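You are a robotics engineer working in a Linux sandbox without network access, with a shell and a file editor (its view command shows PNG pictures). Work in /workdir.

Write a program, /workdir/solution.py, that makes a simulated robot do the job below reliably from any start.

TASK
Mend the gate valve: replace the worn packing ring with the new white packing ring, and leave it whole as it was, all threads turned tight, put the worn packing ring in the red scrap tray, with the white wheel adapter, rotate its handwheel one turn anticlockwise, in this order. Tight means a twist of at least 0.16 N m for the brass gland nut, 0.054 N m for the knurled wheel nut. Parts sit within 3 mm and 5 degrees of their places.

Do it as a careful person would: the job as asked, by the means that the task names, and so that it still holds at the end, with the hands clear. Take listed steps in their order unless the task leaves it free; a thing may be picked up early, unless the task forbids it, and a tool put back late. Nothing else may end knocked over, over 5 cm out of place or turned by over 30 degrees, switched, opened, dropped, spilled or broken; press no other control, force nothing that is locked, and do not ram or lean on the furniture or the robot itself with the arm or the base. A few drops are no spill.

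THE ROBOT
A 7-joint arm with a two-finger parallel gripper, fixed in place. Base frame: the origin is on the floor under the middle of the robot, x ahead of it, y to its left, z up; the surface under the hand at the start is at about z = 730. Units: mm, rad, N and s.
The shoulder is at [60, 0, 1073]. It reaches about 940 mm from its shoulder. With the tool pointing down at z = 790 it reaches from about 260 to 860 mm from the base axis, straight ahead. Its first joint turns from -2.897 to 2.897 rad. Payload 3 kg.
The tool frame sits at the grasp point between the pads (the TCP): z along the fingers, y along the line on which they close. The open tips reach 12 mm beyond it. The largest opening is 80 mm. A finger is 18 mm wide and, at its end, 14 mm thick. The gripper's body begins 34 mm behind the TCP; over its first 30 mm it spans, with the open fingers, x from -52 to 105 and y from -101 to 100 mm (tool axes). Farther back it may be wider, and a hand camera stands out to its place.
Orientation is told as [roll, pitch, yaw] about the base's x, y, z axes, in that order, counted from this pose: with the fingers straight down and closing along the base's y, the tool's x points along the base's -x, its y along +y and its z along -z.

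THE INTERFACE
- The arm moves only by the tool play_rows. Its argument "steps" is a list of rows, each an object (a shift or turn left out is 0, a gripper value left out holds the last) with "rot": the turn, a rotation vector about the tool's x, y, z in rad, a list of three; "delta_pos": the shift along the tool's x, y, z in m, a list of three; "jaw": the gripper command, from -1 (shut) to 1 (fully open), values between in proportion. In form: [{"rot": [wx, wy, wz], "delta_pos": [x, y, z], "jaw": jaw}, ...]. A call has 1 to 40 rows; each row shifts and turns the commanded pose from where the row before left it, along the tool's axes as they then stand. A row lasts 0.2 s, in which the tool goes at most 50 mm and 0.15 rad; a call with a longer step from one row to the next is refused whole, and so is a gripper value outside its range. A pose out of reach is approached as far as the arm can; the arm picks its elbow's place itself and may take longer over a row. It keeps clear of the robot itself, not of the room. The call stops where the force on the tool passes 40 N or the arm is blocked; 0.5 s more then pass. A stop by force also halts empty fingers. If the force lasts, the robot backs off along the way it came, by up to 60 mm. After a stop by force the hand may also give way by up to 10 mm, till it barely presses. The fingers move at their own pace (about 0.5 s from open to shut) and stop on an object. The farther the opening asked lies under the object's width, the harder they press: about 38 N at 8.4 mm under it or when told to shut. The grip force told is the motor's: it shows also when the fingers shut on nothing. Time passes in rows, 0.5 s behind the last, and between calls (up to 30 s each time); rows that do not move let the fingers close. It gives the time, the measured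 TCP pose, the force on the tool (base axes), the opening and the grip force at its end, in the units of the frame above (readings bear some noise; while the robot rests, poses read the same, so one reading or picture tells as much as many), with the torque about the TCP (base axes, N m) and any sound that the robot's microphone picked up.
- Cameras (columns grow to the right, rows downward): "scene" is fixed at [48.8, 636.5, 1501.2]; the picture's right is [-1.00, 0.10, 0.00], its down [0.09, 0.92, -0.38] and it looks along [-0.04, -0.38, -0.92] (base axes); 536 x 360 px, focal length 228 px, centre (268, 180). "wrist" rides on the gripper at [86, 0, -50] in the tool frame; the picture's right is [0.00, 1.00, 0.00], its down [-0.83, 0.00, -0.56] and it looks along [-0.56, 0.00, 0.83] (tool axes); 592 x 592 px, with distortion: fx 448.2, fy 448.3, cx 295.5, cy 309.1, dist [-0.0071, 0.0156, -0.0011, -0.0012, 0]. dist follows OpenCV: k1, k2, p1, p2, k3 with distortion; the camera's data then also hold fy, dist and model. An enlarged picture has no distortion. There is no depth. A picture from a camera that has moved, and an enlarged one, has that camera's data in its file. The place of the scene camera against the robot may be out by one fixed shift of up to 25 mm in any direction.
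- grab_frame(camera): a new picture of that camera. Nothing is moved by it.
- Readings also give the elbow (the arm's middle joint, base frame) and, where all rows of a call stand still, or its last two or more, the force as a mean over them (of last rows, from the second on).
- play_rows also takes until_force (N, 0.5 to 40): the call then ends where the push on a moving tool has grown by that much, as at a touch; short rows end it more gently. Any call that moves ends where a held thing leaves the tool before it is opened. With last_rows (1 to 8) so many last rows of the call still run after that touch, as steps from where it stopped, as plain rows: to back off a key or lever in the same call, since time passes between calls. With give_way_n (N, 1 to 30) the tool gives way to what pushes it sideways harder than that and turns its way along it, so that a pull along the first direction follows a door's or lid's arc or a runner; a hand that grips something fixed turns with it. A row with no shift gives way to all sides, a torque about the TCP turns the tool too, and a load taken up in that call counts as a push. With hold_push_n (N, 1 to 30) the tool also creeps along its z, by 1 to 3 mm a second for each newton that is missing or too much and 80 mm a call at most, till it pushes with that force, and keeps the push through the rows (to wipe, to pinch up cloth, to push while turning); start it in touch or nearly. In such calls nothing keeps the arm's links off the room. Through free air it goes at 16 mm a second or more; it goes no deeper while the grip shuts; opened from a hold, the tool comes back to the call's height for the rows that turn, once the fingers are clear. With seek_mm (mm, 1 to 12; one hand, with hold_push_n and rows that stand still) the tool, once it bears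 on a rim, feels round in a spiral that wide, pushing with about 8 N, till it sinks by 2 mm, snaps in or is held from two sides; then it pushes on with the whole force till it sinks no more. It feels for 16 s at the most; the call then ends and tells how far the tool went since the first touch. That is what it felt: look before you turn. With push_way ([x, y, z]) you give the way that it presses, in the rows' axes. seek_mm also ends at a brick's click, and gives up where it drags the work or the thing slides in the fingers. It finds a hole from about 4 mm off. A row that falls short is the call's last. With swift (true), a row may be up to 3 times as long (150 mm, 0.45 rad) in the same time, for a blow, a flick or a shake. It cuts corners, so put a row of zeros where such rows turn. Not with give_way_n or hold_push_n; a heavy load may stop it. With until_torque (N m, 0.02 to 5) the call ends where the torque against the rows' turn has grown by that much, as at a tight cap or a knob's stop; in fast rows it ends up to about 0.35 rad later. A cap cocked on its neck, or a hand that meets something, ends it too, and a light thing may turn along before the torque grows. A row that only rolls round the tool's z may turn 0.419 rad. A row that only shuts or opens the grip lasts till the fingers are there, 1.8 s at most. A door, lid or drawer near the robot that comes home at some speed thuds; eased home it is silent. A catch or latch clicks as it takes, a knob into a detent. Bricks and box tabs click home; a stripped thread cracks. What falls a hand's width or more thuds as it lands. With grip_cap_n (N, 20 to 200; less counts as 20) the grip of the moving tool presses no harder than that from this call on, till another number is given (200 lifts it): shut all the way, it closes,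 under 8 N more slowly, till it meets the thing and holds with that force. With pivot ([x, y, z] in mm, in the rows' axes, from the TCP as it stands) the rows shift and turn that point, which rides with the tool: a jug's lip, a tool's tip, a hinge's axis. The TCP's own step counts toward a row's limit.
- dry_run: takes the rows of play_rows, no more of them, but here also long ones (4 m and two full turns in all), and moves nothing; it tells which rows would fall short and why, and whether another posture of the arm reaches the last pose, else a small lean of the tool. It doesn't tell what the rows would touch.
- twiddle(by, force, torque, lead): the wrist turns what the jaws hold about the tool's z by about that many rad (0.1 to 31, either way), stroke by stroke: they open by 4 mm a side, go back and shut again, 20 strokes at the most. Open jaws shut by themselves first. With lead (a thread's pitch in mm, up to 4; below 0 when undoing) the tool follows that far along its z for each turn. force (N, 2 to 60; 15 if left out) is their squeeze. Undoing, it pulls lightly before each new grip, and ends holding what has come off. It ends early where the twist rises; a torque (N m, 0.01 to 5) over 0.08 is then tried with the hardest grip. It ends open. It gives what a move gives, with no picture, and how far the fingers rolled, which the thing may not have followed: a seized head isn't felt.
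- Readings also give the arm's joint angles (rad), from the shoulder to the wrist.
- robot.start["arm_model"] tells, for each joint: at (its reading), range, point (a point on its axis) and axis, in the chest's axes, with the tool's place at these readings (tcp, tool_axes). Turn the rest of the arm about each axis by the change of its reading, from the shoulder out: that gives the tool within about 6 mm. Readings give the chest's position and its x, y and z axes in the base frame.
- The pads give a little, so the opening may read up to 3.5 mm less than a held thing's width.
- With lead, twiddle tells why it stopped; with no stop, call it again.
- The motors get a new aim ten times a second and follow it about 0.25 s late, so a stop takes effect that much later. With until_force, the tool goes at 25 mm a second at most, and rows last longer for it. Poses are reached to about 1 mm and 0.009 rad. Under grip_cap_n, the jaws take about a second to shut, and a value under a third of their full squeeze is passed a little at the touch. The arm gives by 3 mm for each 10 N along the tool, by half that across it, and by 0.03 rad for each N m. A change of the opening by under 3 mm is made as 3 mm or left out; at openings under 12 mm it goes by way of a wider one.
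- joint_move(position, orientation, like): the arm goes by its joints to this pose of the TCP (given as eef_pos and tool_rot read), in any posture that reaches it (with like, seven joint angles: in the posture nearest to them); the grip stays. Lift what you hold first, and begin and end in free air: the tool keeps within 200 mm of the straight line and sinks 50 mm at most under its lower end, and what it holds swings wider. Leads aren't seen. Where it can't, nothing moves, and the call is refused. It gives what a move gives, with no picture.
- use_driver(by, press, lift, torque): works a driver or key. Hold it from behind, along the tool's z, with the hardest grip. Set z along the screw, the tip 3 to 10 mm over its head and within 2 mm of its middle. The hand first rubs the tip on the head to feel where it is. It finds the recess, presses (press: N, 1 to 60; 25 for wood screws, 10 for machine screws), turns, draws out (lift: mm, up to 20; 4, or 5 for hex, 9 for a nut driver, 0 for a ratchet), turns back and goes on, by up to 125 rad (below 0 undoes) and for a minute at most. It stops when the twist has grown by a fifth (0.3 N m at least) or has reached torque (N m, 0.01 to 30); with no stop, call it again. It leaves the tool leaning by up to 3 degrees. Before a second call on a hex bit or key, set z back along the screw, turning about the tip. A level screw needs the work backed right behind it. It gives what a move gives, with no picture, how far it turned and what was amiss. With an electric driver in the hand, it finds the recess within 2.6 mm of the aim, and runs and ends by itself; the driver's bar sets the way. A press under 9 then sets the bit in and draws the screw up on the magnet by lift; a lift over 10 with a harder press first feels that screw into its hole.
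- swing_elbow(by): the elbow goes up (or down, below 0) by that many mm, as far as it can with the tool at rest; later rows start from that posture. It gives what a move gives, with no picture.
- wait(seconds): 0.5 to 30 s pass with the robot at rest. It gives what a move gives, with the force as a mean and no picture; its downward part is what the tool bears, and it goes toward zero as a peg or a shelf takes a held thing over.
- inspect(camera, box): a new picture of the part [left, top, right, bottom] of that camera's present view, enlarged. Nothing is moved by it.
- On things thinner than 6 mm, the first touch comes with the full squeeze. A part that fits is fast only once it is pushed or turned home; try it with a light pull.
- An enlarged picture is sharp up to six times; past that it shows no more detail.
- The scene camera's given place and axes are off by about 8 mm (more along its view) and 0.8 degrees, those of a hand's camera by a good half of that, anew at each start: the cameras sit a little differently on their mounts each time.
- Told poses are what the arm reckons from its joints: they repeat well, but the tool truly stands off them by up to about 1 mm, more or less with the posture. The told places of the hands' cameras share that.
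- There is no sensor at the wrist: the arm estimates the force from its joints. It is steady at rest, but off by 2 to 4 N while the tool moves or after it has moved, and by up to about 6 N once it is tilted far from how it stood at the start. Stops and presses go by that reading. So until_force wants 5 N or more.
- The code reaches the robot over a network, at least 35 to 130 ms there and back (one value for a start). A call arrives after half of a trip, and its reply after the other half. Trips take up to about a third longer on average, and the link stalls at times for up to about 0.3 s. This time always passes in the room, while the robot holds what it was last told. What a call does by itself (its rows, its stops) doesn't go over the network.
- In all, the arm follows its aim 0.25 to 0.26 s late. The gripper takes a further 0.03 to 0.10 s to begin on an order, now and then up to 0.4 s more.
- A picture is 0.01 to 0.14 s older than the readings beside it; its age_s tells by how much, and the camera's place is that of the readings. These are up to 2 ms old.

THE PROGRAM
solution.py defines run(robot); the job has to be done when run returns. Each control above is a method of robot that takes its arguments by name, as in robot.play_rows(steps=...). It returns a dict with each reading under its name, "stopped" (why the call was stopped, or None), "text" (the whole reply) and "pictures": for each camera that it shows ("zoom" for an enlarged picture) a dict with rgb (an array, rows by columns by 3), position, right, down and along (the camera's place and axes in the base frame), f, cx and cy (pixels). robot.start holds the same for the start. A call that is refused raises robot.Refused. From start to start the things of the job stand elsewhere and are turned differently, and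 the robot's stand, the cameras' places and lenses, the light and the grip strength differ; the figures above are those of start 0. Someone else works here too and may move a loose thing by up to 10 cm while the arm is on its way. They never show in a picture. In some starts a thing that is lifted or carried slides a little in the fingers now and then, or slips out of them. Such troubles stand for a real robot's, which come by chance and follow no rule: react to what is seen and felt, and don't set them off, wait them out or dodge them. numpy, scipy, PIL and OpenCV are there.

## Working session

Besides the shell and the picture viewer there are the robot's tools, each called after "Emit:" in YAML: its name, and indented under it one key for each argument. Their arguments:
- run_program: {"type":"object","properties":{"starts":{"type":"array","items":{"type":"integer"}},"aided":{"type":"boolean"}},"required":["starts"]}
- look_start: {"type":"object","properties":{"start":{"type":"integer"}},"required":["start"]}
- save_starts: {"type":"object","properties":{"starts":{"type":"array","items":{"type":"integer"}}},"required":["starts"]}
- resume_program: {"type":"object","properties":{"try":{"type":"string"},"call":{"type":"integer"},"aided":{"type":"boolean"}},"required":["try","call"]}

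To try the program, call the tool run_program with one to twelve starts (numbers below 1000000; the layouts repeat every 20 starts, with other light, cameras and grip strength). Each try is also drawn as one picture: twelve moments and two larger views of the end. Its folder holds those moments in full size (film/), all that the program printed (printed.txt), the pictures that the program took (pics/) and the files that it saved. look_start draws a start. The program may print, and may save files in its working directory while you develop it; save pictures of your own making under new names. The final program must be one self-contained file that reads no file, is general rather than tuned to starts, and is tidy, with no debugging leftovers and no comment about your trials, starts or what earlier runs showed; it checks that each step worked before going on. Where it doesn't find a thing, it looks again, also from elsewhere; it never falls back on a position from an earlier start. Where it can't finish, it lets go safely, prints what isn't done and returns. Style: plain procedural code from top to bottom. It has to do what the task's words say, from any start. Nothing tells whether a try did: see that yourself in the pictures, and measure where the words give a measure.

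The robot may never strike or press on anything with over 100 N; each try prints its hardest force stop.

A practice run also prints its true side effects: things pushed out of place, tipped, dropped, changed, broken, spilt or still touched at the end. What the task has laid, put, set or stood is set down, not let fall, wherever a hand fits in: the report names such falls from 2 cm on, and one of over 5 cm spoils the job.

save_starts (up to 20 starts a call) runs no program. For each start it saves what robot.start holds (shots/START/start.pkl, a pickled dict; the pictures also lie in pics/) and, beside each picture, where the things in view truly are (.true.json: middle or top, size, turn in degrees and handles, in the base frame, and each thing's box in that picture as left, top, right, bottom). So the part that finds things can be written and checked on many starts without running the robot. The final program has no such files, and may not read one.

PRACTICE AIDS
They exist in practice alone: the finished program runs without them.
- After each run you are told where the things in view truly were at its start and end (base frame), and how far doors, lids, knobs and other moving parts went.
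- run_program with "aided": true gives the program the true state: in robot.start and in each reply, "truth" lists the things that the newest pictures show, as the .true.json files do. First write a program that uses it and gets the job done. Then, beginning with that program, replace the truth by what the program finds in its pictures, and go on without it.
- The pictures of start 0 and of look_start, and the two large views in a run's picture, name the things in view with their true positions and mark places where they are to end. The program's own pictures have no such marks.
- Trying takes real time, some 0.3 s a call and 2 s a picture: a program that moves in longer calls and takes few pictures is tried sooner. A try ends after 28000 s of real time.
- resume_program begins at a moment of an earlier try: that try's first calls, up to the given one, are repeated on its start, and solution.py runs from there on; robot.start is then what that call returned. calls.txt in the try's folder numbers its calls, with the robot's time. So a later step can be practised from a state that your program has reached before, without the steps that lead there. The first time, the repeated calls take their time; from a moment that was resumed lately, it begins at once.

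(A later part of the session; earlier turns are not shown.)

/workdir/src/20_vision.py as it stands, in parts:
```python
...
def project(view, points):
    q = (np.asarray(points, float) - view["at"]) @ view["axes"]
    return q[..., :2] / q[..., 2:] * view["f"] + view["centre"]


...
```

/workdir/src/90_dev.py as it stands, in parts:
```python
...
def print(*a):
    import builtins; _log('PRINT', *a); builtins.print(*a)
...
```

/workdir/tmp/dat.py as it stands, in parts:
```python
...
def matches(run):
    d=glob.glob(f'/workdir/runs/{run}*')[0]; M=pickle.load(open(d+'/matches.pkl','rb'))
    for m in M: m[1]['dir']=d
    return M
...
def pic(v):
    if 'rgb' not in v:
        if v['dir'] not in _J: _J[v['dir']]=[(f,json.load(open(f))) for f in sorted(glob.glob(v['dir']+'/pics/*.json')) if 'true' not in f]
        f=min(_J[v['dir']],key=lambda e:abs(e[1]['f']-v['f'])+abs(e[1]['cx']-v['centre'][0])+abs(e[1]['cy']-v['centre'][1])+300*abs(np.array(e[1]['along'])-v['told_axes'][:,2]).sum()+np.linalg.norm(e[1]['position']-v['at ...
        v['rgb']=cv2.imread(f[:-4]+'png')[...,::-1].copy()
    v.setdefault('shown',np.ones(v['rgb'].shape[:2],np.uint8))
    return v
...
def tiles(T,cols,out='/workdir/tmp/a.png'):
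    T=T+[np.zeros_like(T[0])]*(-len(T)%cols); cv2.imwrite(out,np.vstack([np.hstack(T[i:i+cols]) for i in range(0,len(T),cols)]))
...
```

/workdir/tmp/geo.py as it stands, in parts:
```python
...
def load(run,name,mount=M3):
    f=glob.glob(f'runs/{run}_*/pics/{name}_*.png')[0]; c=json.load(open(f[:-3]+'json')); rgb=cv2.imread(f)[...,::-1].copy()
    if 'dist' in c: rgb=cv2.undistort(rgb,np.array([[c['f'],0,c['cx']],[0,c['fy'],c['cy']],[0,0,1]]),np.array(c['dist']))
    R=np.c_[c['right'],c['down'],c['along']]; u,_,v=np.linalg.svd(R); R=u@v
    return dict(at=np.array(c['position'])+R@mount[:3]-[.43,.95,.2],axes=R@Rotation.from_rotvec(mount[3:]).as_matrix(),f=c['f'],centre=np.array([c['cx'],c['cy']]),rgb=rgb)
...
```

```bash
cd /workdir && cat src/90_dev.py tmp/build.py tmp/e5.py tmp/patch_tries.py tmp/dat.py tmp/t6.py tmp/lg.sh tmp/drops.py tmp/ed.py; ls; ls tries 2>/dev/null | tail -15; nproc
```

```text
# ================================================================ development wrapper
import pickle as _pk, time as _tm, traceback as _tb, base64 as _b64, zlib as _zl
np.set_printoptions(precision=2, suppress=True, linewidth=200)
_TR = []; _KEY = dict(nut='knurled', wheel='handwheel', crown='handwheel', gland='gland nut', collar='gland ring', worn='worn', new='white packing', adapter='adapter', tray='tray')
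_T = {}; _L = []; _M = []; _C = [0]
def _log(*a):
    _L.append(f"[{_C[0]}] " + " ".join(str(x) for x in a))
class _Proxy:
    def __init__(s, r): s.r = r; s.Refused = r.Refused; s.start = r.start
    def __getattr__(s, n):
        f = getattr(s.r, n)
        def call(**k):
            _C[0] += 1; t = _tm.time(); r = f(**k); _T[n] = _T.get(n, 0) + _tm.time() - t
            if n in ('inspect', 'grab_frame'): _TR[:] = r.get('truth') or []
            if n in ('play_rows', 'twiddle', 'wait', 'swing_elbow') and (r.get('stopped') or r.get('heard') or n in ('twiddle', 'swing_elbow') or 'grip_cap_n' in k or 'hold_push_n' in k):
                _log('   ', n, {a: b for a, b in k.items() if a != 'steps'}, 't', r['time'], r['eef_pos'], r['tool_rot'], 'F', r['contact_force'], 'Tz', r['ft_torque'][2], 'w', r['width'], r.get('heard') or '', r.get('fingers rolled') or '', r.get('strokes') or '', np.round(r['joint angles'], 1) if n != 'play_rows' else '', 'stop:', (r['stopped'] or '')[:(60 if 'changed by' in (r['stopped'] or '') else 250)])
            return r
        return call
_match, _look, _run, _carry = match, look, run, carry_out
_names = {}
def look(job, points=None):
    v = _look(job, points); v['call'] = _C[0]; v['tcp'] = job.at.copy(); v['truth'] = list(_TR); v['held'] = job.held.name if job.held else None
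    return v
def match(view, outline, origin, span, axes=np.eye(3), grain=0.13):
    t = _tm.time(); r = _match(view, outline, origin, span, axes, grain); n = _names.get(id(outline), '?')
    e = np.degrees(Rotation.from_matrix(r[1]).as_euler('xyz'))
    _log('match', n, 'HELD' if view.get('held') else '', 'score %.2f' % r[2], r[0], 'd', r[0] - origin, 'rpy', e.round(1), 'span', np.array(span)[[0, 2, 3]], '%.1fs' % (_tm.time() - t), *[('TRUE', x['centre'][:2], x.get('foot_top_z'), x.get('yaw'), x.get('tilt')) for x in _TR if _KEY.get(n.split('/')[0], '?') in x['name'] and 'centre' in x], *[('STEM', x['now']) for x in _TR if 'now' in x and n in ('wheel', 'crown')])
    _M.append((n, {k: v for k, v in view.items() if k not in ('rgb', 'shown')}, np.array(origin), np.array(span), axes, r))
    return r
def _wrap(name):
    f = globals()[name]
    def g(job, *a, **k):
        _log(name, *[getattr(x, 'name', x if isinstance(x, (float, int, np.ndarray)) and np.size(x) < 4 else '') for x in a])
        r = f(job, *a, **k)
        if name == 'solve_mount': _L.pop(); _log('mount', job.mount[:3], job.mount[3:] * 100, job.nut.at, 'err %.2f' % r)
        if name == 'how_it_lies': _log('LIES', r and _names.get(id(r.outline)))
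        if name == 'turn_missing': _log('missing deg', np.degrees(r))
        if name == 'map_bench': _pk.dump((job.cells, job.elbow_room, job.strangers, obstacles(job, job.plate)), open('map.pkl', 'wb'))
        return r
    globals()[name] = g
for _n in ('fetch', 'park', 'search', 'thread_on', 'tighten', 'lift_off', 'set_down', 'solve_mount', 'map_bench', 'recover', 'survey', 'unscrew', 'stroke', 'put_back', 'turn_missing', 'tip_over', 'how_it_lies'):
    _wrap(_n)
_bg = best_grip
def best_grip(job, thing, places, floor, points, leans):
    t = _tm.time(); r = _bg(job, thing, places, floor, points, leans)
    _log('grip', r[0], 'wrist %.2f lean %.2f roll %.2f open %.0f room %.1f %.1fs' % (wrist_turn(job, r[0], heading(r[1])), np.arcsin(r[1][2, 0]), r[1][2, 1], r[2], clearance(points, *r), _tm.time() - t))
    return r
_pp = parking_place
def parking_place(job, thing, lean):
    t = _tm.time(); r = _pp(job, thing, lean)
    _log('place', r[0], ((r[0] - job.valve) @ job.plate.axes)[:2], 'r %.0f wrist %.2f lean %.2f %.1fs' % (apart(r[0], job.shoulder), wrist_turn(job, *r), lean, _tm.time() - t))
    return r
def print(*a):
    import builtins; _log('PRINT', *a); builtins.print(*a)
def carry_out(job, name, step, *things):
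    _log('STEP', name, 't', job.reading['time'], np.round(job.reading['joint angles'], 1))
    state = {k: v for k, v in vars(job).items() if k not in ('robot', 'reading')}
    state['lens'] = dict(job.lens, rgb=np.zeros_like(job.lens['rgb']))
    open('state_%02d.z' % _C[1], 'wb').write(_zl.compress(_pk.dumps((_C[0], _C[1], state)))); _C[1] += 1
    if _STOP is not None and _C[1] > _STOP: raise SystemError('dev stop')
    return _carry(job, name, step, *things)
def run(robot):
    _L.clear(); _M.clear(); _C[:] = [0, 0]; robot = _Proxy(robot); t = _tm.time()
    try:
        if _STATE:
            _C[0], _C[1], state = _pk.loads(_zl.decompress(_b64.b64decode(_STATE)))
            fresh = describe_things()
            for k, v in fresh.items():
                vars(state[k]).update({a: b for a, b in vars(v).items() if a not in ('at', 'axes', 'mounted', 'home') or a not in vars(state[k])})
            job = SimpleNamespace(robot=robot, **state); job.reading = dict(robot.start); _C[0] += 1
            aim = job.aim, job.aim_axes; note(job, robot.r.wait(seconds=0.5)); job.aim, job.aim_axes = aim
        else:
            job = begin(robot)
        for k, v in vars(job).items():
            if isinstance(v, SimpleNamespace):
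                v.outline = v.outline.copy(); _names[id(v.outline)] = k
                for i, f in enumerate(v.fallen): _names[id(f.outline)] = k + '/' + ('side' if f.symmetry == np.pi else 'down')
        if _EXTRA: return globals()[_EXTRA](job)
        steps = plan(job)[_C[1]:]
        while steps and carry_out(job, *steps[0]): steps.pop(0)
        print('DONE' if not steps else 'NOT DONE ' + steps[0][0], 'sim', job.reading['time'], 'calls', _C[0], 'real %.0f' % (_tm.time() - t))
    except SystemError: pass
    except Exception: print(_tb.format_exc()[-900:])
    finally:
        _log({k: round(v) for k, v in _T.items()}); open('log.txt', 'w').write('\n'.join(_L) + '\n'); _pk.dump(_M, open('matches.pkl', 'wb'))
import sys,glob,base64,zlib,pickle,argparse
p=argparse.ArgumentParser(); p.add_argument('--final',action='store_true'); p.add_argument('--stop',type=int); p.add_argument('--state'); p.add_argument('--extra'); p.add_argument('--patch'); a=p.parse_args()
s=''.join(open(f).read() for f in sorted(glob.glob('/workdir/src/[1-8]*.py')))
if not a.final:
    st=''
    if a.state:
        run,k=a.state.split(':'); f=glob.glob(f'/workdir/runs/{run}*/state_{int(k):02d}.z')[0]; b=open(f,'rb').read(); st=base64.b64encode(b).decode(); print(f,'resume at call',pickle.loads(zlib.decompress(b))[0])
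    s+=open('/workdir/src/90_dev.py').read()+f'\n_STOP={a.stop}\n_STATE={st!r}\n_EXTRA={"extra" if a.extra else None!r}\n'
    if a.extra: s+=open(a.extra).read()
    if a.patch: s+=open(a.patch).read()
open('/workdir/solution.py','w').write(s); compile(s,'solution.py','exec'); print(len(s.splitlines()),'lines')

def state(job, part, tag):
    hover(job, part.at, bearing(job, part.at)); look(job)
    k = [n for n, v in vars(job).items() if v is part][0]
    t = [(x.get('centre'), x.get('foot_top_z'), x.get('tilt')) for x in _TR if _KEY[k] in x['name'] and 'centre' in x]
    print(tag, k, t, 't', job.reading['time'])
def extra(job):
    get_bearings(job)
    seed = int(job.robot.start['pictures']['wrist']['rgb'].sum()); rng = np.random.default_rng(seed)
    for part in (job.nut, job.wheel, job.gland, job.collar, job.worn):
        if not _carry(job, 'off', take_off, part): return
        if part is job.worn and rng.random() < .5: continue
        try:
            up = upside_down(part, part.outline, 1.3 if part is job.wheel else .95); up.at, up.axes, up.squeeze = part.at, part.axes, part.squeeze
            _names[id(up.outline)] = _names[id(part.outline)]
            yaw = tip_over(job, up); part.at = up.at
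            if part in (job.nut, job.gland) and rng.random() < .6:
                form = spot(job, part); form.shunned = (yaw + np.pi,)
                tip_over(job, form); part.at = form.at
        except (Mishap, job.robot.Refused) as e:
            print('SETUP', e); recover(job)
        state(job, part, 'TOPPLED')
        _log('STEP right', part.name)
        _carry(job, 'right', search, part)
        state(job, part, 'AFTER')
TRIES = 4
import sys,glob,pickle,json,time
exec(''.join(open(f).read() for f in sorted(glob.glob('/workdir/src/[1-8]*.py'))))
np.set_printoptions(precision=2,suppress=True,linewidth=200)
TH=describe_things()
def matches(run):
    d=glob.glob(f'/workdir/runs/{run}*')[0]; M=pickle.load(open(d+'/matches.pkl','rb'))
    for m in M: m[1]['dir']=d
    return M
_J={}
def pic(v):
    if 'rgb' not in v:
        if v['dir'] not in _J: _J[v['dir']]=[(f,json.load(open(f))) for f in sorted(glob.glob(v['dir']+'/pics/*.json')) if 'true' not in f]
        f=min(_J[v['dir']],key=lambda e:abs(e[1]['f']-v['f'])+abs(e[1]['cx']-v['centre'][0])+abs(e[1]['cy']-v['centre'][1])+300*abs(np.array(e[1]['along'])-v['told_axes'][:,2]).sum()+np.linalg.norm(e[1]['position']-v['at'])*.2+.002*abs(int(e[0].split('/')[-1].split('_')[0])-1.05*v['call']))[0]
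        v['rgb']=cv2.imread(f[:-4]+'png')[...,::-1].copy()
    v.setdefault('shown',np.ones(v['rgb'].shape[:2],np.uint8))
    return v
def overlay(view,outline,o,R,size=450,pad=1.15):
    p,n,seen=draw(view,outline,o[None],R[None]); p=p[:,0].T[seen[0]]; c=(p.max(0)+p.min(0))/2; h=(p.max(0)-p.min(0)).max()/2*pad; k=size/2/h
    im=cv2.warpAffine(view['rgb'][...,::-1],np.array([[k,0,size/2-k*c[0]],[0,k,size/2-k*c[1]]]),(size,size),flags=cv2.INTER_CUBIC)
    for u in (p-c)*k+size/2: cv2.circle(im,tuple(np.round(u*16).astype(int)),12,(0,255,0),-1,cv2.LINE_AA,4)
    cv2.putText(im,str(view.get('call','')),(3,16),0,.55,(255,255,0),1)
    return im
def tiles(T,cols,out='/workdir/tmp/a.png'):
    T=T+[np.zeros_like(T[0])]*(-len(T)%cols); cv2.imwrite(out,np.vstack([np.hstack(T[i:i+cols]) for i in range(0,len(T),cols)]))
def fit(make,g0,obs,grain=.13,reaches=(.25,.2,.17),fixed=()):
    """obs: (view, origin, axes, sigma6) -- pose priors in mm / rad"""
    g=np.array(g0,float); P=[match(v,make(g),o,[2,2,2,*(np.array(sg[3:])>0)*.08],R,grain)[:2] for v,o,R,sg in obs]
    for reach in reaches:
        E=[edge_points(o[0],make(g),*p,max(1.5,reach*o[0]['f']/np.linalg.norm(o[0]['at']-p[0]))) for o,p in zip(obs,P)]
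        def poses(x): return [placed(*p,x[6*i:6*i+6]*np.r_[1,1,1,(np.array(o[3][3:])>0)*.1]) for i,(p,o) in enumerate(zip(P,obs))]
        w=np.ones(len(g))*.3; w[list(fixed)]=1000
        def res(x): 
            m=make(g+x[:len(g)]); ps=poses(x[len(g):]); return np.concatenate([misses(o[0],m[e[1]],*p,e[0]) for o,p,e in zip(obs,ps,E)]+[(p[0]-o[1])/o[3][:3]*2 for o,p in zip(obs,ps)]+[x[:len(g)]*w,x[len(g):]*.05])
        x=least_squares(res,np.zeros(len(g)+6*len(obs)),loss='soft_l1',f_scale=.8).x; P=poses(x[len(g):]); g=g+x[:len(g)]
    print('shape',np.round(g,3).tolist())
    for o in obs:
        r=match(o[0],make(g),o[1],[2,2,3,*(np.array(o[3][3:])>0)*.08],o[2],grain); print('   ',o[0]['call'],r[0]-o[1],'%.2f'%r[2])
    return g
def stem(v,at):
    g=circle(4.2,0,24)[:,:3]; hide(v,np.vstack([at+g,np.r_[at[:2],871]+.7*g])); return v
exec(open('/workdir/tmp/dat.py').read())
KEY=dict(nut='knurled', wheel='handwheel', gland='gland nut', collar='gland ring', worn='worn')
T=[]; seen={}
for s in (17,2,9,14,1):
    for m in matches(f'033_start{s}'):
        if '/' not in m[0]: continue
        k,f=m[0].split('/'); t=[x for x in m[1]['truth'] if KEY[k] in x['name'] and 'centre' in x]
        if not t or apart(m[5][0],t[0]['centre'])>14 or t[0]['tilt']!=(90 if f=='side' else 180): continue
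        seen.setdefault(m[0],[]).append((s,m))
for k,L in seen.items():
    print(k,[(s,m[1]['call'],int(np.linalg.norm(m[1]['at']-m[5][0])),round(m[5][2],2)) for s,m in L[:9]])
    L=sorted(L,key=lambda e:np.linalg.norm(e[1][1]['at']-e[1][5][0]))
    n,f=k.split('/'); form=[x for x in TH[n].fallen if (x.symmetry==np.pi)==(f=='side')][0]
    for s,m in (L[0],L[len(L)//2]): T.append(overlay(pic(m[1]),form.outline,*m[5][:2],size=360,pad=1.5))
tiles(T,4)
#!/bin/bash
# usage: lg.sh rundir from-pattern [to-pattern]
sed -n "/$2/,${3:+/}${3:-\$}${3:+/}p" /workdir/runs/$1*/log.txt | grep "^\[" | grep -v "^\[[0-9]*\] \(park\|set_down\|lift_off\|turn_missing\)" | sed "s/rpy/r/; s/play_rows//; s/stopped in row/row/; s/the force on the tool changed by as much.*/F/; s/or is held from two.*//; s/span \[[^]]*\] [0-9.]*s//; s/('STEM', 0.0)//g; s/('STEM', -0.0)//g; s/  */ /g; s/'//g" | cut -c1-${W:-260}
import re,glob,sys,pickle,zlib,numpy as np
for run in sys.argv[1:]:
  for d in sorted(glob.glob(f'runs/{run}_start*')):
    L=open(d+'/log.txt').read().splitlines()
    try: s=pickle.loads(zlib.decompress(open(d+'/state_01.z','rb').read()))[2]
    except: continue
    loc=lambda p: np.round(((np.r_[p[:2],0]-s['valve'])@s['plate'].axes)[:2]).astype(int)
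    for i,l in enumerate(L):
        m=re.search(r'PRINT.*: the (.*) slipped',l)
        if not m: continue
        p=None
        for k in L[max(0,i-4):i]:
            q=re.search(r' t [\d.]+ \[([^\]]*)\]',k)
            if q: p=np.array(eval(q[1]))
        land=None
        for k in L[i:i+25]:
            q=re.search(r"\('TRUE', \[([^\]]*)\], \[([^\]]*)\], ([-\d.]+), (\d+)",k)
            if q and 'tray' not in k and 'crown' not in k: land=(loc(np.array(eval(q[1]))),q[2],'tilt',q[4]); break
        print(d[5:],m[1].ljust(18),'lost',None if p is None else (loc(p),int(p[2]-730)),'lands',land)
def sub(f,a,b,n=1):
    s=open(f).read(); assert s.count(a)>=1,(f,a); assert n==0 or s.count(a)==n,(f,a,s.count(a)); open(f,'w').write(s.replace(a,b))
def rep(f,start,end,new):
    s=open(f).read(); i=s.index(start); j=s.index(end,i+1) if end else len(s); open(f,'w').write(s[:i]+new+s[j:])
H,V,A,K,J,D=['/workdir/src/'+n for n in('10_head.py','20_vision.py','30_arm.py','40_look.py','50_job.py','90_dev.py')]
pics
runs
shots
solution.py
src
start0
tmp
2
```

```bash
cd /workdir && for s in 1 2 9 14 17; do echo "== $s"; grep -E "tip_over|PRINT|LIES|^\[[0-9]+\] grip " runs/033_start$s/log.txt | cut -c1-150 | head -48; done; ls runs | tail -8
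```

```text
== 1
[128] tip_over wheel nut
[128] grip [370.37 369.1  745.85] wrist -0.52 lean -0.55 roll 0.00 open 37 room 38.8 0.1s
[180] LIES None
[188] LIES None
[201] LIES nut/side
[201] tip_over wheel nut
[201] grip [428.1  -35.64 737.39] wrist 0.09 lean -0.55 roll 0.00 open 38 room -12.5 0.0s
[205] PRINT SETUP the arm fell short of its aim (stopped in row 6: the force on the tool passed its limit at 40 N (the readings are from after the sto
[211] PRINT TOPPLED nut [([389.0, -186.0, 737.0], [730.0, 744.0], 180)] t 269.9
[225] LIES None
[242] LIES None
[261] LIES nut/side
[261] tip_over wheel nut
[261] grip [428.37 -35.64 737.34] wrist 0.09 lean -0.55 roll 0.00 open 38 room -12.5 0.0s
[265] PRINT Trouble with 'right': the arm fell short of its aim (stopped in row 6: the force on the tool passed its limit at 40 N (the readings are fr
[282] LIES None
[299] LIES None
[316] LIES nut/side
[316] tip_over wheel nut
[316] grip [428.19 -35.71 737.5 ] wrist 0.09 lean -0.55 roll -0.00 open 38 room -12.7 0.0s
[320] PRINT Trouble with 'right': the arm fell short of its aim (stopped in row 6: the force on the tool passed its limit at 40 N (the readings are fr
[337] LIES None
[354] LIES None
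[373] LIES nut/side
[373] tip_over wheel nut
[373] grip [428.03 -35.87 737.48] wrist 0.09 lean -0.55 roll 0.00 open 38 room -12.7 0.0s
[377] PRINT Trouble with 'right': the arm fell short of its aim (stopped in row 6: the force on the tool passed its limit at 40 N (the readings are fr
[394] LIES None
[411] LIES None
[429] LIES nut/side
[429] tip_over wheel nut
[429] grip [428.6  -36.17 737.41] wrist 0.09 lean -0.55 roll 0.00 open 38 room -12.3 0.0s
[433] PRINT Trouble with 'right': the arm fell short of its aim (stopped in row 6: the force on the tool passed its limit at 40 N (the readings are fr
[439] PRINT AFTER nut [([389.0, -186.0, 737.0], [730.0, 744.0], 180)] t 515.6
[479] tip_over handwheel
[479] grip [354.25 375.59 745.85] wrist -0.55 lean -0.55 roll 0.00 open 69 room 51.8 0.0s
[509] PRINT TOPPLED wheel [([370.0, -252.0, 735.0], [730.0, 741.0], 180)] t 603.9
[517] LIES wheel/down
[517] tip_over handwheel
[517] grip [ 370.92 -252.15  745.85] wrist 0.32 lean -0.55 roll 0.00 open 69 room 44.0 0.0s
[552] LIES wheel
[554] PRINT AFTER wheel [([585.0, -125.0, 735.0], [730.0, 741.0], 0)] t 655.8
[647] tip_over gland nut
[647] grip [339.59 234.5  746.94] wrist -0.53 lean -0.55 roll -0.00 open 43 room 57.5 0.0s
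[666] PRINT SETUP the arm fell short of its aim (out of reach)
[667] PRINT While recovering: the arm fell short of its aim (out of reach).
[668] PRINT While recovering: the arm fell short of its aim (out of reach).
[669] PRINT While recovering: the arm fell short of its aim (out of reach).
== 2
[134] tip_over wheel nut
[134] grip [267.47 479.23 746.79] wrist 0.00 lean -0.55 roll 0.00 open 37 room 51.8 0.1s
[169] LIES None
[186] LIES None
[192] LIES None
[202] LIES nut/side
[202] tip_over wheel nut
[202] grip [441.43 465.51 739.63] wrist -0.14 lean -0.55 roll -0.00 open 38 room -14.3 0.0s
[206] PRINT SETUP the arm fell short of its aim (stopped in row 5: the force on the tool passed its limit at 40 N (the readings are from after the sto
[211] PRINT TOPPLED nut [([545.0, 341.0, 737.0], [730.0, 744.0], 180)] t 245.8
[222] LIES nut/side
[222] tip_over wheel nut
[222] grip [439.95 464.59 739.77] wrist -0.11 lean -0.55 roll -0.00 open 38 room -13.8 0.0s
[226] PRINT Trouble with 'right': the arm fell short of its aim (stopped in row 5: the force on the tool passed its limit at 40 N (the readings are fr
[240] LIES nut/side
[240] tip_over wheel nut
[240] grip [441.11 465.58 741.17] wrist 3.03 lean -0.55 roll 0.00 open 38 room -14.7 0.0s
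[244] PRINT Trouble with 'right': the arm fell short of its aim (stopped in row 5: the force on the tool passed its limit at 40 N (the readings are fr
[258] LIES nut/side
[258] tip_over wheel nut
[258] grip [440.22 464.13 740.36] wrist -0.11 lean -0.55 roll -0.00 open 38 room -13.8 0.0s
[262] PRINT Trouble with 'right': the arm fell short of its aim (stopped in row 5: the force on the tool passed its limit at 40 N (the readings are fr
[276] LIES nut/side
[276] tip_over wheel nut
[276] grip [439.66 464.68 739.75] wrist -0.11 lean -0.55 roll 0.00 open 38 room -13.8 0.0s
[280] PRINT Trouble with 'right': the arm fell short of its aim (stopped in row 5: the force on the tool passed its limit at 40 N (the readings are fr
[285] PRINT AFTER nut [([545.0, 341.0, 737.0], [730.0, 744.0], 180)] t 319.1
[322] tip_over handwheel
[322] grip [478.05 298.4  746.79] wrist 0.49 lean -0.55 roll -0.00 open 69 room 88.4 0.0s
[351] PRINT TOPPLED wheel [([574.0, 360.0, 735.0], [730.0, 741.0], 180)] t 397.5
[358] LIES wheel
[360] PRINT AFTER wheel [([574.0, 360.0, 735.0], [730.0, 741.0], 180)] t 403.5
[451] tip_over gland nut
[451] grip [314.04 438.04 747.89] wrist 0.02 lean -0.55 roll 0.00 open 43 room 71.8 0.0s
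[458] PRINT SETUP the arm does not reach its aim
[463] PRINT TOPPLED gland [([314.0, 438.0, 743.0], [730.0, 756.0], 0)] t 526.6
[471] LIES gland
[473] PRINT AFTER gland [([314.0, 438.0, 743.0], [730.0, 756.0], 0)] t 536.1
[510] tip_over gland ring
[510] grip [372.65 388.67 746.79] wrist 0.00 lean -0.55 roll 0.00 open 35 room 27.8 0.1s
[521] PRINT SETUP the arm does not reach its aim
[526] PRINT TOPPLED collar [([373.0, 389.0, 733.0], [730.0, 737.0], 0)] t 591.2
[533] LIES collar
[535] PRINT AFTER collar [([373.0, 389.0, 733.0], [730.0, 737.0], 0)] t 598.1
[573] tip_over worn packing ring
[573] grip [553.56 268.84 746.79] wrist 0.00 lean -0.55 roll -0.00 open 34 room 38.9 0.0s
[600] PRINT TOPPLED worn [([545.0, 197.0, 734.0], [730.0, 738.0], 180)] t 680.0
[607] LIES worn
== 9
[131] tip_over wheel nut
[131] grip [464.06 455.66 746.58] wrist 1.31 lean -0.55 roll -0.00 open 37 room 16.0 0.3s
[171] LIES None
[180] LIES None
[187] LIES None
[196] LIES None
[206] LIES nut/side
[206] tip_over wheel nut
[206] grip [438.12 250.09 769.25] wrist 1.74 lean -0.55 roll 0.00 open 38 room -14.6 0.0s
[213] grip [449.3  255.06 734.03] wrist 0.10 lean -0.55 roll -0.00 open 38 room -15.0 0.0s
[217] PRINT SETUP the arm fell short of its aim (stopped in row 5: the force on the tool passed its limit at 40 N (the readings are from after the sto
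[223] PRINT TOPPLED nut [([549.0, -10.0, 737.0], [730.0, 744.0], 180)] t 285.6
[235] LIES nut/side
[235] tip_over wheel nut
[235] grip [444.12 251.08 739.69] wrist 0.15 lean -0.55 roll 0.00 open 38 room -14.8 0.0s
[239] PRINT Trouble with 'right': the arm fell short of its aim (stopped in row 5: the force on the tool passed its limit at 45 N (the readings are fr
[254] LIES None
[268] LIES None
[282] LIES nut/side
[282] tip_over wheel nut
[282] grip [441.94 252.73 758.49] wrist 1.70 lean -0.55 roll 0.00 open 38 room -14.4 0.0s
[289] grip [449.57 254.62 734.68] wrist -0.02 lean -0.55 roll 0.00 open 38 room -14.9 0.0s
[293] PRINT Trouble with 'right': the arm fell short of its aim (stopped in row 5: the force on the tool passed its limit at 40 N (the readings are fr
[312] LIES None
[328] LIES None
[342] LIES nut/side
[342] tip_over wheel nut
[342] grip [442.57 253.   756.45] wrist 1.72 lean -0.55 roll -0.00 open 38 room -14.2 0.0s
[349] grip [447.99 253.88 737.87] wrist 0.03 lean -0.55 roll 0.00 open 38 room -14.9 0.0s
[353] PRINT Trouble with 'right': the arm fell short of its aim (stopped in row 5: the force on the tool passed its limit at 40 N (the readings are fr
[371] LIES nut/side
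[371] tip_over wheel nut
[371] grip [444.56 252.29 746.58] wrist 0.15 lean -0.55 roll 0.00 open 38 room -14.9 0.0s
[375] PRINT Trouble with 'right': the arm fell short of its aim (stopped in row 5: the force on the tool passed its limit at 40 N (the readings are fr
[380] PRINT AFTER nut [([549.0, -10.0, 737.0], [730.0, 744.0], 180)] t 464.8
[420] tip_over handwheel
[420] grip [469.15 451.35 746.58] wrist 1.59 lean -0.55 roll 0.00 open 69 room 8.1 0.0s
[450] PRINT TOPPLED wheel [([565.0, 13.0, 743.0], [726.0, 759.0], 163)] t 554.5
[457] LIES wheel
[459] PRINT AFTER wheel [([565.0, 13.0, 743.0], [726.0, 759.0], 163)] t 561.0
[558] tip_over gland nut
[558] grip [499.64 390.5  747.68] wrist 1.54 lean -0.55 roll 0.00 open 43 room 12.5 0.0s
[584] PRINT TOPPLED gland [([239.0, 320.0, 742.0], [724.0, 760.0], 90)] t 724.5
[595] LIES gland/side
[595] tip_over gland nut
[595] grip [239.21 320.81 746.58] wrist -1.14 lean -0.55 roll 0.00 open 44 room 10.5 0.0s
[632] LIES gland
[634] PRINT AFTER gland [([376.0, 181.0, 743.0], [730.0, 756.0], 0)] t 806.1
== 14
[124] tip_over wheel nut
[124] grip [299.04 310.77 747.03] wrist -0.00 lean -0.55 roll 0.00 open 37 room 69.5 0.1s
[179] LIES None
[189] LIES nut/side
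[189] tip_over wheel nut
[189] grip [441.23 324.02 757.13] wrist 1.66 lean -0.55 roll 0.00 open 38 room -14.6 0.0s
[196] grip [466.88 345.14 747.03] wrist 3.30 lean -0.55 roll -0.00 open 38 room -11.9 0.0s
[200] PRINT SETUP the arm fell short of its aim (stopped in row 6: the force on the tool passed its limit at 40 N (the readings are from after the sto
[205] PRINT TOPPLED nut [([483.0, 131.0, 737.0], [730.0, 744.0], 180)] t 254.6
[217] LIES nut/side
[217] tip_over wheel nut
[217] grip [443.18 322.7  738.57] wrist 0.10 lean -0.55 roll -0.00 open 38 room -13.2 0.0s
[221] PRINT Trouble with 'right': the arm fell short of its aim (stopped in row 5: the force on the tool passed its limit at 40 N (the readings are fr
[235] LIES nut/side
[235] tip_over wheel nut
[235] grip [440.86 320.4  747.03] wrist 3.19 lean -0.55 roll -0.00 open 38 room -13.6 0.0s
[245] grip [444.   322.39 747.03] wrist 3.13 lean -0.55 roll 0.00 open 38 room -13.1 0.0s
[253] grip [444.07 322.74 747.03] wrist 0.05 lean -0.55 roll -0.00 open 38 room -14.2 0.0s
[257] PRINT Trouble with 'right': the arm fell short of its aim (stopped in row 5: the force on the tool passed its limit at 40 N (the readings are fr
[276] LIES nut/side
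[276] tip_over wheel nut
[276] grip [440.98 320.26 747.03] wrist 3.19 lean -0.55 roll 0.00 open 38 room -13.6 0.0s
[284] grip [444.03 322.35 747.03] wrist 0.06 lean -0.55 roll 0.00 open 38 room -14.8 0.0s
[288] PRINT Trouble with 'right': the arm fell short of its aim (stopped in row 5: the force on the tool passed its limit at 40 N (the readings are fr
[303] LIES nut/side
[303] tip_over wheel nut
[303] grip [442.65 321.41 739.69] wrist 0.09 lean -0.55 roll 0.00 open 38 room -13.3 0.0s
[307] PRINT Trouble with 'right': the arm fell short of its aim (stopped in row 5: the force on the tool passed its limit at 40 N (the readings are fr
[312] PRINT AFTER nut [([483.0, 131.0, 737.0], [730.0, 744.0], 180)] t 375.9
[349] tip_over handwheel
[349] grip [488.58 517.36 746.22] wrist -0.01 lean -0.30 roll -0.00 open 69 room 10.9 0.0s
[378] PRINT TOPPLED wheel [([516.0, 96.0, 756.0], [730.0, 782.0], 90)] t 450.3
[430] PRINT Trouble with 'right': the handwheel is nowhere to be seen.
[478] PRINT Trouble with 'right': the handwheel is nowhere to be seen.
[525] PRINT Trouble with 'right': the arm fell short of its aim (out of reach).
[575] PRINT Trouble with 'right': the handwheel is nowhere to be seen.
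[577] PRINT AFTER wheel [([516.0, 96.0, 756.0], [730.0, 782.0], 90)] t 691.5
[672] tip_over gland nut
[672] grip [328.89 295.85 748.13] wrist 0.50 lean -0.55 roll 0.00 open 43 room 38.2 0.0s
[704] LIES gland/side
[704] tip_over gland nut
[704] grip [610.74 138.42 747.03] wrist -0.53 lean -0.55 roll 0.00 open 44 room -13.2 0.0s
[735] PRINT TOPPLED gland [([588.0, 41.0, 743.0], [730.0, 756.0], 180)] t 891.4
[744] LIES gland/down
[744] tip_over gland nut
[744] grip [588.53  40.87 748.13] wrist 1.59 lean -0.55 roll 0.00 open 43 room 38.7 0.0s
[783] LIES gland/side
[783] tip_over gland nut
== 17
[136] tip_over wheel nut
[136] grip [209.33 330.94 746.38] wrist 0.00 lean -0.55 roll 0.00 open 37 room 36.1 0.2s
[159] PRINT SETUP the wheel nut slipped out of the fingers
[165] PRINT TOPPLED nut [([466.0, 155.0, 739.0], [730.0, 747.0], 90)] t 215.7
[177] LIES nut/side
[177] tip_over wheel nut
[177] grip [242.5  453.61 734.03] wrist 2.93 lean -0.55 roll 0.00 open 38 room -14.8 0.0s
[185] grip [233.33 442.12 737.62] wrist -0.42 lean -0.55 roll 0.00 open 38 room -12.3 0.0s
[189] PRINT Trouble with 'right': the arm fell short of its aim (stopped in row 6: the force on the tool passed its limit at 40 N (the readings are fr
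[204] LIES nut/side
[204] tip_over wheel nut
[204] grip [234.63 445.37 733.75] wrist -0.41 lean -0.55 roll 0.00 open 38 room -13.3 0.1s
[208] PRINT Trouble with 'right': the arm fell short of its aim (stopped in row 6: the force on the tool passed its limit at 40 N (the readings are fr
[223] LIES nut/side
[223] tip_over wheel nut
[223] grip [235.8  447.14 734.03] wrist -0.41 lean -0.55 roll 0.00 open 38 room -12.2 0.0s
[227] PRINT Trouble with 'right': the arm fell short of its aim (stopped in row 6: the force on the tool passed its limit at 40 N (the readings are fr
[242] LIES nut/side
[242] tip_over wheel nut
[242] grip [233.06 444.06 733.54] wrist -0.41 lean -0.55 roll 0.00 open 38 room -11.7 0.0s
[246] PRINT Trouble with 'right': the arm fell short of its aim (stopped in row 6: the force on the tool passed its limit at 40 N (the readings are fr
[251] PRINT AFTER nut [([466.0, 155.0, 739.0], [730.0, 747.0], 90)] t 319.4
[291] tip_over handwheel
[291] grip [498.29 416.38 745.57] wrist -0.00 lean -0.30 roll 0.00 open 69 room 16.1 0.0s
[319] PRINT TOPPLED wheel [([442.0, 138.0, 756.0], [718.0, 794.0], 90)] t 399.4
[371] PRINT Trouble with 'right': the handwheel is nowhere to be seen.
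[421] PRINT Trouble with 'right': the handwheel is nowhere to be seen.
[441] PRINT Trouble with 'right': the arm fell short of its aim (out of reach).
[490] PRINT Trouble with 'right': the handwheel is nowhere to be seen.
[492] PRINT AFTER wheel [([442.0, 138.0, 756.0], [718.0, 794.0], 90)] t 637.8
[572] tip_over gland nut
[572] grip [209.49 336.5  747.48] wrist -0.51 lean -0.55 roll 0.00 open 43 room 70.4 0.0s
[576] PRINT SETUP the arm fell short of its aim (out of reach)
[581] PRINT TOPPLED gland [([209.0, 336.0, 743.0], [730.0, 756.0], 0)] t 752.5
[590] LIES gland
[592] PRINT AFTER gland [([209.0, 336.0, 743.0], [730.0, 756.0], 0)] t 764.2
[620] tip_over gland ring
[620] grip [479.05 441.43 746.38] wrist 0.79 lean -0.55 roll 0.00 open 35 room 7.0 0.1s
[650] PRINT TOPPLED collar [([539.0, 152.0, 733.0], [730.0, 737.0], 180)] t 842.8
[657] LIES collar
[659] PRINT AFTER collar [([539.0, 152.0, 733.0], [730.0, 737.0], 180)] t 850.2
032_start42
032_start48
033_start1
033_start14
033_start17
033_start18
033_start2
033_start9
```

```bash
cd /workdir && grep -E "^\[(12[89]|1[3-6][0-9])\]" runs/033_start1/log.txt | cut -c1-260; sed -n 150,160p runs/033_start1/calls.txt | cut -c1-330
```

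```text
[128] tip_over wheel nut
[128] fetch wheel nut
[128] grip [370.37 369.1  745.85] wrist -0.52 lean -0.55 roll 0.00 open 37 room 38.8 0.1s
[131] match nut  score 0.88 [371.01 369.4  741.73] d [ 0.64  0.3  -1.88] rpy [  0.    0.  111.5] span [8. 4. 0.] 0.5s ('TRUE', [370.0, 369.0], [730.0, 744.0], 9.0, 0)
[133]     swing_elbow {'by': 300} t 170.5 [369.7, 369.6, 771.8] [-0.002, -0.55, 0.349] F [-0.9, -0.8, -1.1] Tz -0.13 w 36.4    [ 1.7  0.7 -0.6  2.6  0.1 -0.4  0.8] stop: 
[134] match nut  score 0.74 [370.33 368.88 743.7 ] d [ 0.02 -0.26  0.09] rpy [  0.    0.  111.5] span [3. 3. 0.] 0.6s ('TRUE', [370.0, 369.0], [730.0, 744.0], 9.0, 0)
[142]     play_rows {'grip_cap_n': 200} t 179.0 [370.7, 369.8, 745.4] [-0.002, -0.55, 0.349] F [-2.9, -0.9, -2.7] Tz -0.11 w 16.9     stop: 
[144] place [ 379.84 -180.18  729.61] [259.78 -65.87] r 367 wrist -0.50 lean 0.95 0.3s
[146]     swing_elbow {'by': 300} t 189.6 [380.3, -179.6, 941.2] [0.002, 0.003, -1.014] F [-1.9, -0.2, -1.3] Tz -0.08 w 16.9    [ 2.1  0.4 -2.6  2.8  0.3  0.7  0.3] stop: 
[157]     swing_elbow {'by': 300} t 207.3 [348.3, -162.0, 1024.4] [0.0, 0.005, -0.51] F [-1.5, -1.7, -2.0] Tz -0.07 w 79.9    [ 2.2  0.7 -2.7  2.8  0.3  1.  -0.3] stop: 
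[159]     swing_elbow {'by': 300} t 208.5 [348.2, -162.1, 1024.4] [0.0, 0.005, -0.511] F [-1.5, -2.0, -1.4] Tz -0.04 w 79.9    [ 2.3  0.7 -2.8  2.8  0.2  1.  -0.2] stop: 
[160] match nut  score 0.48 [ 389.62 -185.49  741.74] d [ 2.03 -1.29 -7.87] rpy [0. 0. 0.] span [14. 12.  0.] 1.2s ('TRUE', [389.0, -186.0], [730.0, 744.0], 164.0, 180)
[161] match nut  score 0.37 [ 473.72 -101.2   758.11] d [-5.04 -1.15  8.5 ] rpy [0. 0. 0.] span [14. 12.  0.] 0.5s ('TRUE', [389.0, -186.0], [730.0, 744.0], 164.0, 180)
[162] match nut  score 0.34 [ 412.79 -100.36  753.74] d [-1.45 -0.3   4.12] rpy [0. 0. 0.] span [14. 12.  0.] 0.5s ('TRUE', [389.0, -186.0], [730.0, 744.0], 164.0, 180)
[163] match nut/side  score 0.53 [ 410.5  -114.31  754.57] d [-2.44 -1.38  2.36] rpy [ 0.   0.  89.8] span [14. 12.  0.] 1.3s ('TRUE', [389.0, -186.0], [730.0, 744.0], 164.0, 180)
[164] match nut/side  score 0.54 [ 451.09 -105.59  757.04] d [-4.4  -0.65  4.83] rpy [ 0.   0.  91.2] span [14. 12.  0.] 1.3s ('TRUE', [389.0, -186.0], [730.0, 744.0], 164.0, 180)
[165] match nut/side  score 0.36 [ 390.13 -185.76  739.07] d [ -0.2   -5.01 -13.14] rpy [  0.    0.  150.4] span [14. 12.  0.] 2.2s ('TRUE', [389.0, -186.0], [730.0, 744.0], 164.0, 180)
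[166] match nut/down  score 0.44 [ 385.35 -183.16  756.83] d [-2.24  1.04  7.22] rpy [0. 0. 0.] span [14. 12.  0.] 1.5s ('TRUE', [389.0, -186.0], [730.0, 744.0], 164.0, 180)
[167] match nut/down  score 0.30 [ 483.5  -100.05  742.72] d [ 4.74  0.   -6.89] rpy [0. 0. 0.] span [14. 12.  0.] 3.2s ('TRUE', [389.0, -186.0], [730.0, 744.0], 164.0, 180)
[168] match nut/down  score 0.25 [418.53 -99.35 740.32] d [ 3.59  0.7  -9.29] rpy [0. 0. 0.] span [14. 12.  0.] 2.8s ('TRUE', [389.0, -186.0], [730.0, 744.0], 164.0, 180)
150 197.2 s play_rows
151 198.2 s play_rows
152 199.7 s play_rows
153 201.5 s play_rows
154 203.5 s play_rows
155 204.7 s play_rows
156 206.2 s play_rows
157 207.3 s swing_elbow
158 207.4 s inspect
159 208.5 s swing_elbow
160 209.0 s inspect
```

```bash
cd /workdir && grep -E "^\[(35[1-9]|360)\]" runs/033_start2/log.txt | cut -c1-260; cat > tmp/t7.py <<'E'
exec(open('/workdir/tmp/dat.py').read())
T=[]
def crop(v,at,h=16,size=380):
    c=project(v,at); k=size/2/(h*v['f']/np.linalg.norm(at-v['at']))
    im=cv2.warpAffine(v['rgb'][...,::-1],np.array([[k,0,size/2-k*c[0]],[0,k,size/2-k*c[1]]]),(size,size),flags=cv2.INTER_CUBIC); cv2.putText(im,str(v['call']),(3,16),0,.55,(255,255,0),1); return im
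for s,key,tilt_ in ((17,'knurled',90),(1,'knurled',180),(2,'knurled',180),(9,'knurled',180),(14,'knurled',180),(9,'gland ring',90),(14,'gland ring',90)):
    L=[]
    for m in matches(f'033_start{s}'):
        v=m[1]; t=[x for x in v['truth'] if key in x['name'] and 'centre' in x and x['tilt']==tilt_]
        if t and not v['held']:
            c=np.array(t[0]['centre'],float); p=project(v,c)
            if (p>20).all() and (p<570).all(): L.append((v['f']/np.linalg.norm(c-v['at']),v['call'],v,c))
    L.sort(key=lambda e:-e[0]); print(s,key,[(round(e[0],1),e[1]) for e in L[:6]])
    if L: T.append(crop(pic(L[0][2]),L[0][3]))
tiles(T,4)
E
python3 tmp/t7.py
```

```text
[351] PRINT TOPPLED wheel [([574.0, 360.0, 735.0], [730.0, 741.0], 180)] t 397.5
[351] STEP right handwheel
[351] search handwheel
[355] match wheel  score 0.69 [575.38 363.37 730.6 ] d [  5.06   3.18 -14.96] rpy [0.  0.  7.9] span [14. 12.  0.] 0.8s ('TRUE', [574.0, 360.0], [730.0, 741.0], -112.0, 180)
[355] how_it_lies handwheel handwheel
[357] match wheel  score 0.87 [574.95 362.21 735.41] d [ 2.64  0.78 -4.15] rpy [ 0.   0.  68.2] span [6. 5. 0.] 0.4s ('TRUE', [574.0, 360.0], [730.0, 741.0], -112.0, 180) ('STEM', 0.0)
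[358] match wheel/down  score 0.85 [574.12 361.42 739.11] d [ 1.81 -0.01 -0.45] rpy [ 0.   0.  68.1] span [6. 5. 0.] 0.3s ('TRUE', [574.0, 360.0], [730.0, 741.0], -112.0, 180)
[358] LIES wheel
[360] PRINT AFTER wheel [([574.0, 360.0, 735.0], [730.0, 741.0], 180)] t 403.5
17 knurled [(np.float64(5.4), 473), (np.float64(5.4), 474), (np.float64(5.3), 354), (np.float64(5.3), 355), (np.float64(5.3), 404), (np.float64(5.3), 405)]
1 knurled [(np.float64(11.3), 188), (np.float64(11.3), 186), (np.float64(10.1), 187), (np.float64(7.5), 193), (np.float64(7.5), 308), (np.float64(7.5), 363)]
2 knurled [(np.float64(11.1), 192), (np.float64(11.1), 190), (np.float64(9.9), 191), (np.float64(7.3), 176), (np.float64(7.3), 188), (np.float64(7.2), 171)]
9 knurled [(np.float64(11.7), 187), (np.float64(11.7), 186), (np.float64(11.7), 185), (np.float64(11.7), 169), (np.float64(11.7), 171), (np.float64(11.7), 170)]
14 knurled [(np.float64(11.5), 179), (np.float64(11.4), 177), (np.float64(10.7), 178), (np.float64(7.6), 1371), (np.float64(7.6), 1191), (np.float64(7.6), 1716)]
9 gland ring [(np.float64(7.5), 891), (np.float64(7.5), 1008), (np.float64(7.5), 713), (np.float64(7.2), 1096), (np.float64(7.2), 977), (np.float64(7.1), 805)]
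14 gland ring [(np.float64(7.4), 1356), (np.float64(7.4), 1176), (np.float64(7.4), 1701), (np.float64(7.4), 1364), (np.float64(7.4), 1526), (np.float64(7.3), 1184)]
```

View /workdir/tmp/a.png

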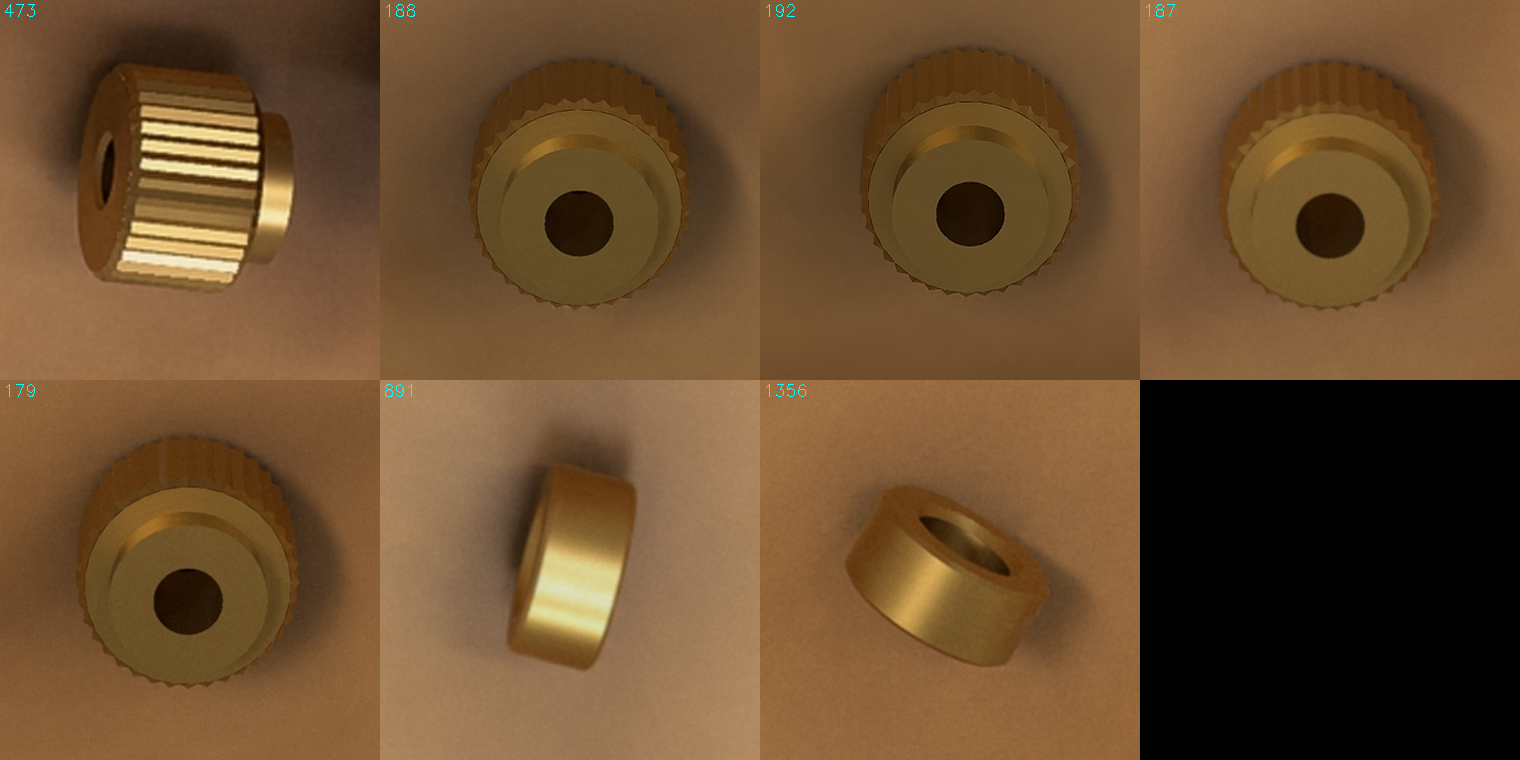

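```bash
cd /workdir && for p in "1 647 675" "2 451 465" "2 510 528" "17 572 582"; do set -- $p; echo "== $1"; awk -v a=$2 -v b=$3 '{n=$1; gsub(/[\[\]]/,"",n); if(n+0>=a && n+0<=b) print}' runs/033_start$1/log.txt | grep -v "match" | cut -c1-230; done; python3 tmp/drops.py 027 028 029 030 032 2>&1 | tail -30; python3 - <<'E'
import pickle,glob
s=pickle.load(open(glob.glob('/workdir/shots/*/start.pkl')[0],'rb')); 
for k,v in s['arm_model'].items(): print(k,v)
E
```

```text
== 1
[647] tip_over gland nut
[647] fetch gland nut
[647] grip [339.59 234.5  746.94] wrist -0.53 lean -0.55 roll -0.00 open 43 room 57.5 0.0s
[649]     swing_elbow {'by': 300} t 771.8 [339.3, 234.0, 901.7] [-0.002, -0.002, 0.164] F [-0.2, -0.6, 0.0] Tz -0.04 w 39.6    [ 0.2 -0.2  0.5  2.8  0.2  0.5  0.4] stop: 
[653]     swing_elbow {'by': 300} t 778.5 [340.3, 234.5, 777.9] [-0.004, -0.55, 0.159] F [-1.6, 0.3, -1.4] Tz -0.06 w 43.6    [-1.1 -0.7  2.2  2.6  2.8  0.1 -1.6] stop: 
[663]     play_rows {'grip_cap_n': 200} t 788.0 [340.4, 235.2, 746.7] [-0.004, -0.55, 0.15] F [-0.1, 0.2, -3.1] Tz -0.07 w 23.8     stop: 
[665] place [ 344.84 -240.18  729.61] [ 319.66 -101.07] r 373 wrist 0.00 lean 0.95 0.0s
[666] PRINT SETUP the arm fell short of its aim (out of reach)
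[666] recover
[666] park
[666] place [374.84 374.82 729.61] [-295.23  -69.01] r 490 wrist -0.50 lean -0.55 0.0s
[667] PRINT While recovering: the arm fell short of its aim (out of reach).
[667] park
[667] place [374.84 374.82 729.61] [-295.23  -69.01] r 490 wrist -0.50 lean -0.55 0.0s
[668] PRINT While recovering: the arm fell short of its aim (out of reach).
[668] park
[668] place [374.84 374.82 729.61] [-295.23  -69.01] r 490 wrist -0.50 lean -0.55 0.0s
[669] PRINT While recovering: the arm fell short of its aim (out of reach).
[670]     play_rows {'until_force': 6} t 805.8 [441.0, -60.4, 798.2] [0.005, -0.201, -0.365] F [0.6, -0.9, 0.5] Tz 0.0 w 23.8     stop: stopped in row 37: the force on the tool changed by as much 
[675] PRINT 
[675] {'play_rows': 646, 'grab_frame': 22, 'inspect': 251, 'swing_elbow': 61, 'wait': 7}
== 2
[451] tip_over gland nut
[451] fetch gland nut
[451] grip [314.04 438.04 747.89] wrist 0.02 lean -0.55 roll 0.00 open 43 room 71.8 0.0s
[458] PRINT SETUP the arm does not reach its aim
[458] recover
[463] PRINT TOPPLED gland [([314.0, 438.0, 743.0], [730.0, 756.0], 0)] t 526.6
[463] STEP right gland nut
[463] search gland nut
== 2
[510] tip_over gland ring
[510] fetch gland ring
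[510] grip [372.65 388.67 746.79] wrist 0.00 lean -0.55 roll 0.00 open 35 room 27.8 0.1s
[521] PRINT SETUP the arm does not reach its aim
[521] recover
[526] PRINT TOPPLED collar [([373.0, 389.0, 733.0], [730.0, 737.0], 0)] t 591.2
[526] STEP right gland ring
[526] search gland ring
== 17
[572] tip_over gland nut
[572] fetch gland nut
[572] grip [209.49 336.5  747.48] wrist -0.51 lean -0.55 roll 0.00 open 43 room 70.4 0.0s
[576] PRINT SETUP the arm fell short of its aim (out of reach)
[576] recover
[581] PRINT TOPPLED gland [([209.0, 336.0, 743.0], [730.0, 756.0], 0)] t 752.5
[581] STEP right gland nut
[581] search gland nut
Traceback (most recent call last):
  File "/workdir/tmp/drops.py", line 4, in <module>
    L=open(d+'/log.txt').read().splitlines()
      ~~~~^^^^^^^^^^^^^^
FileNotFoundError: [Errno 2] No such file or directory: 'runs/027_start8/log.txt'
at [-0.28379, -0.4187, -0.04503, 2.51258, -0.02234, 1.0472, -0.31538]
range [[-2.86234, 2.86234], [-1.72788, 1.72788], [-2.86234, 2.86234], [0.10472, 3.03687], [-2.86234, 2.86234], [-0.57596, 3.12414], [-3.64774, 2.07694]]
point [[60.0, 0.0, 0.0], [60.0, 0.0, 0.0], [-63.3, 36.0, 288.7], [7.9, 11.3, 322.2], [362.9, -105.9, 201.8], [362.9, -105.9, 201.8], [446.6, -133.2, 94.8]]
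axis [[0.0, 0.0, 1.0], [0.28, 0.96, 0.0], [-0.3903, 0.1139, 0.9136], [0.3192, 0.9475, 0.0183], [0.8237, -0.2679, -0.4997], [0.3087, 0.9512, -0.001], [0.0001, -0.0011, -1.0]]
slides [False, False, False, False, False, False, False]
tcp [446.6, -133.3, -5.2]
tool_axes [[-1.0, -0.0017, -0.0001], [-0.0017, 1.0, -0.0011], [0.0001, -0.0011, -1.0]]
```

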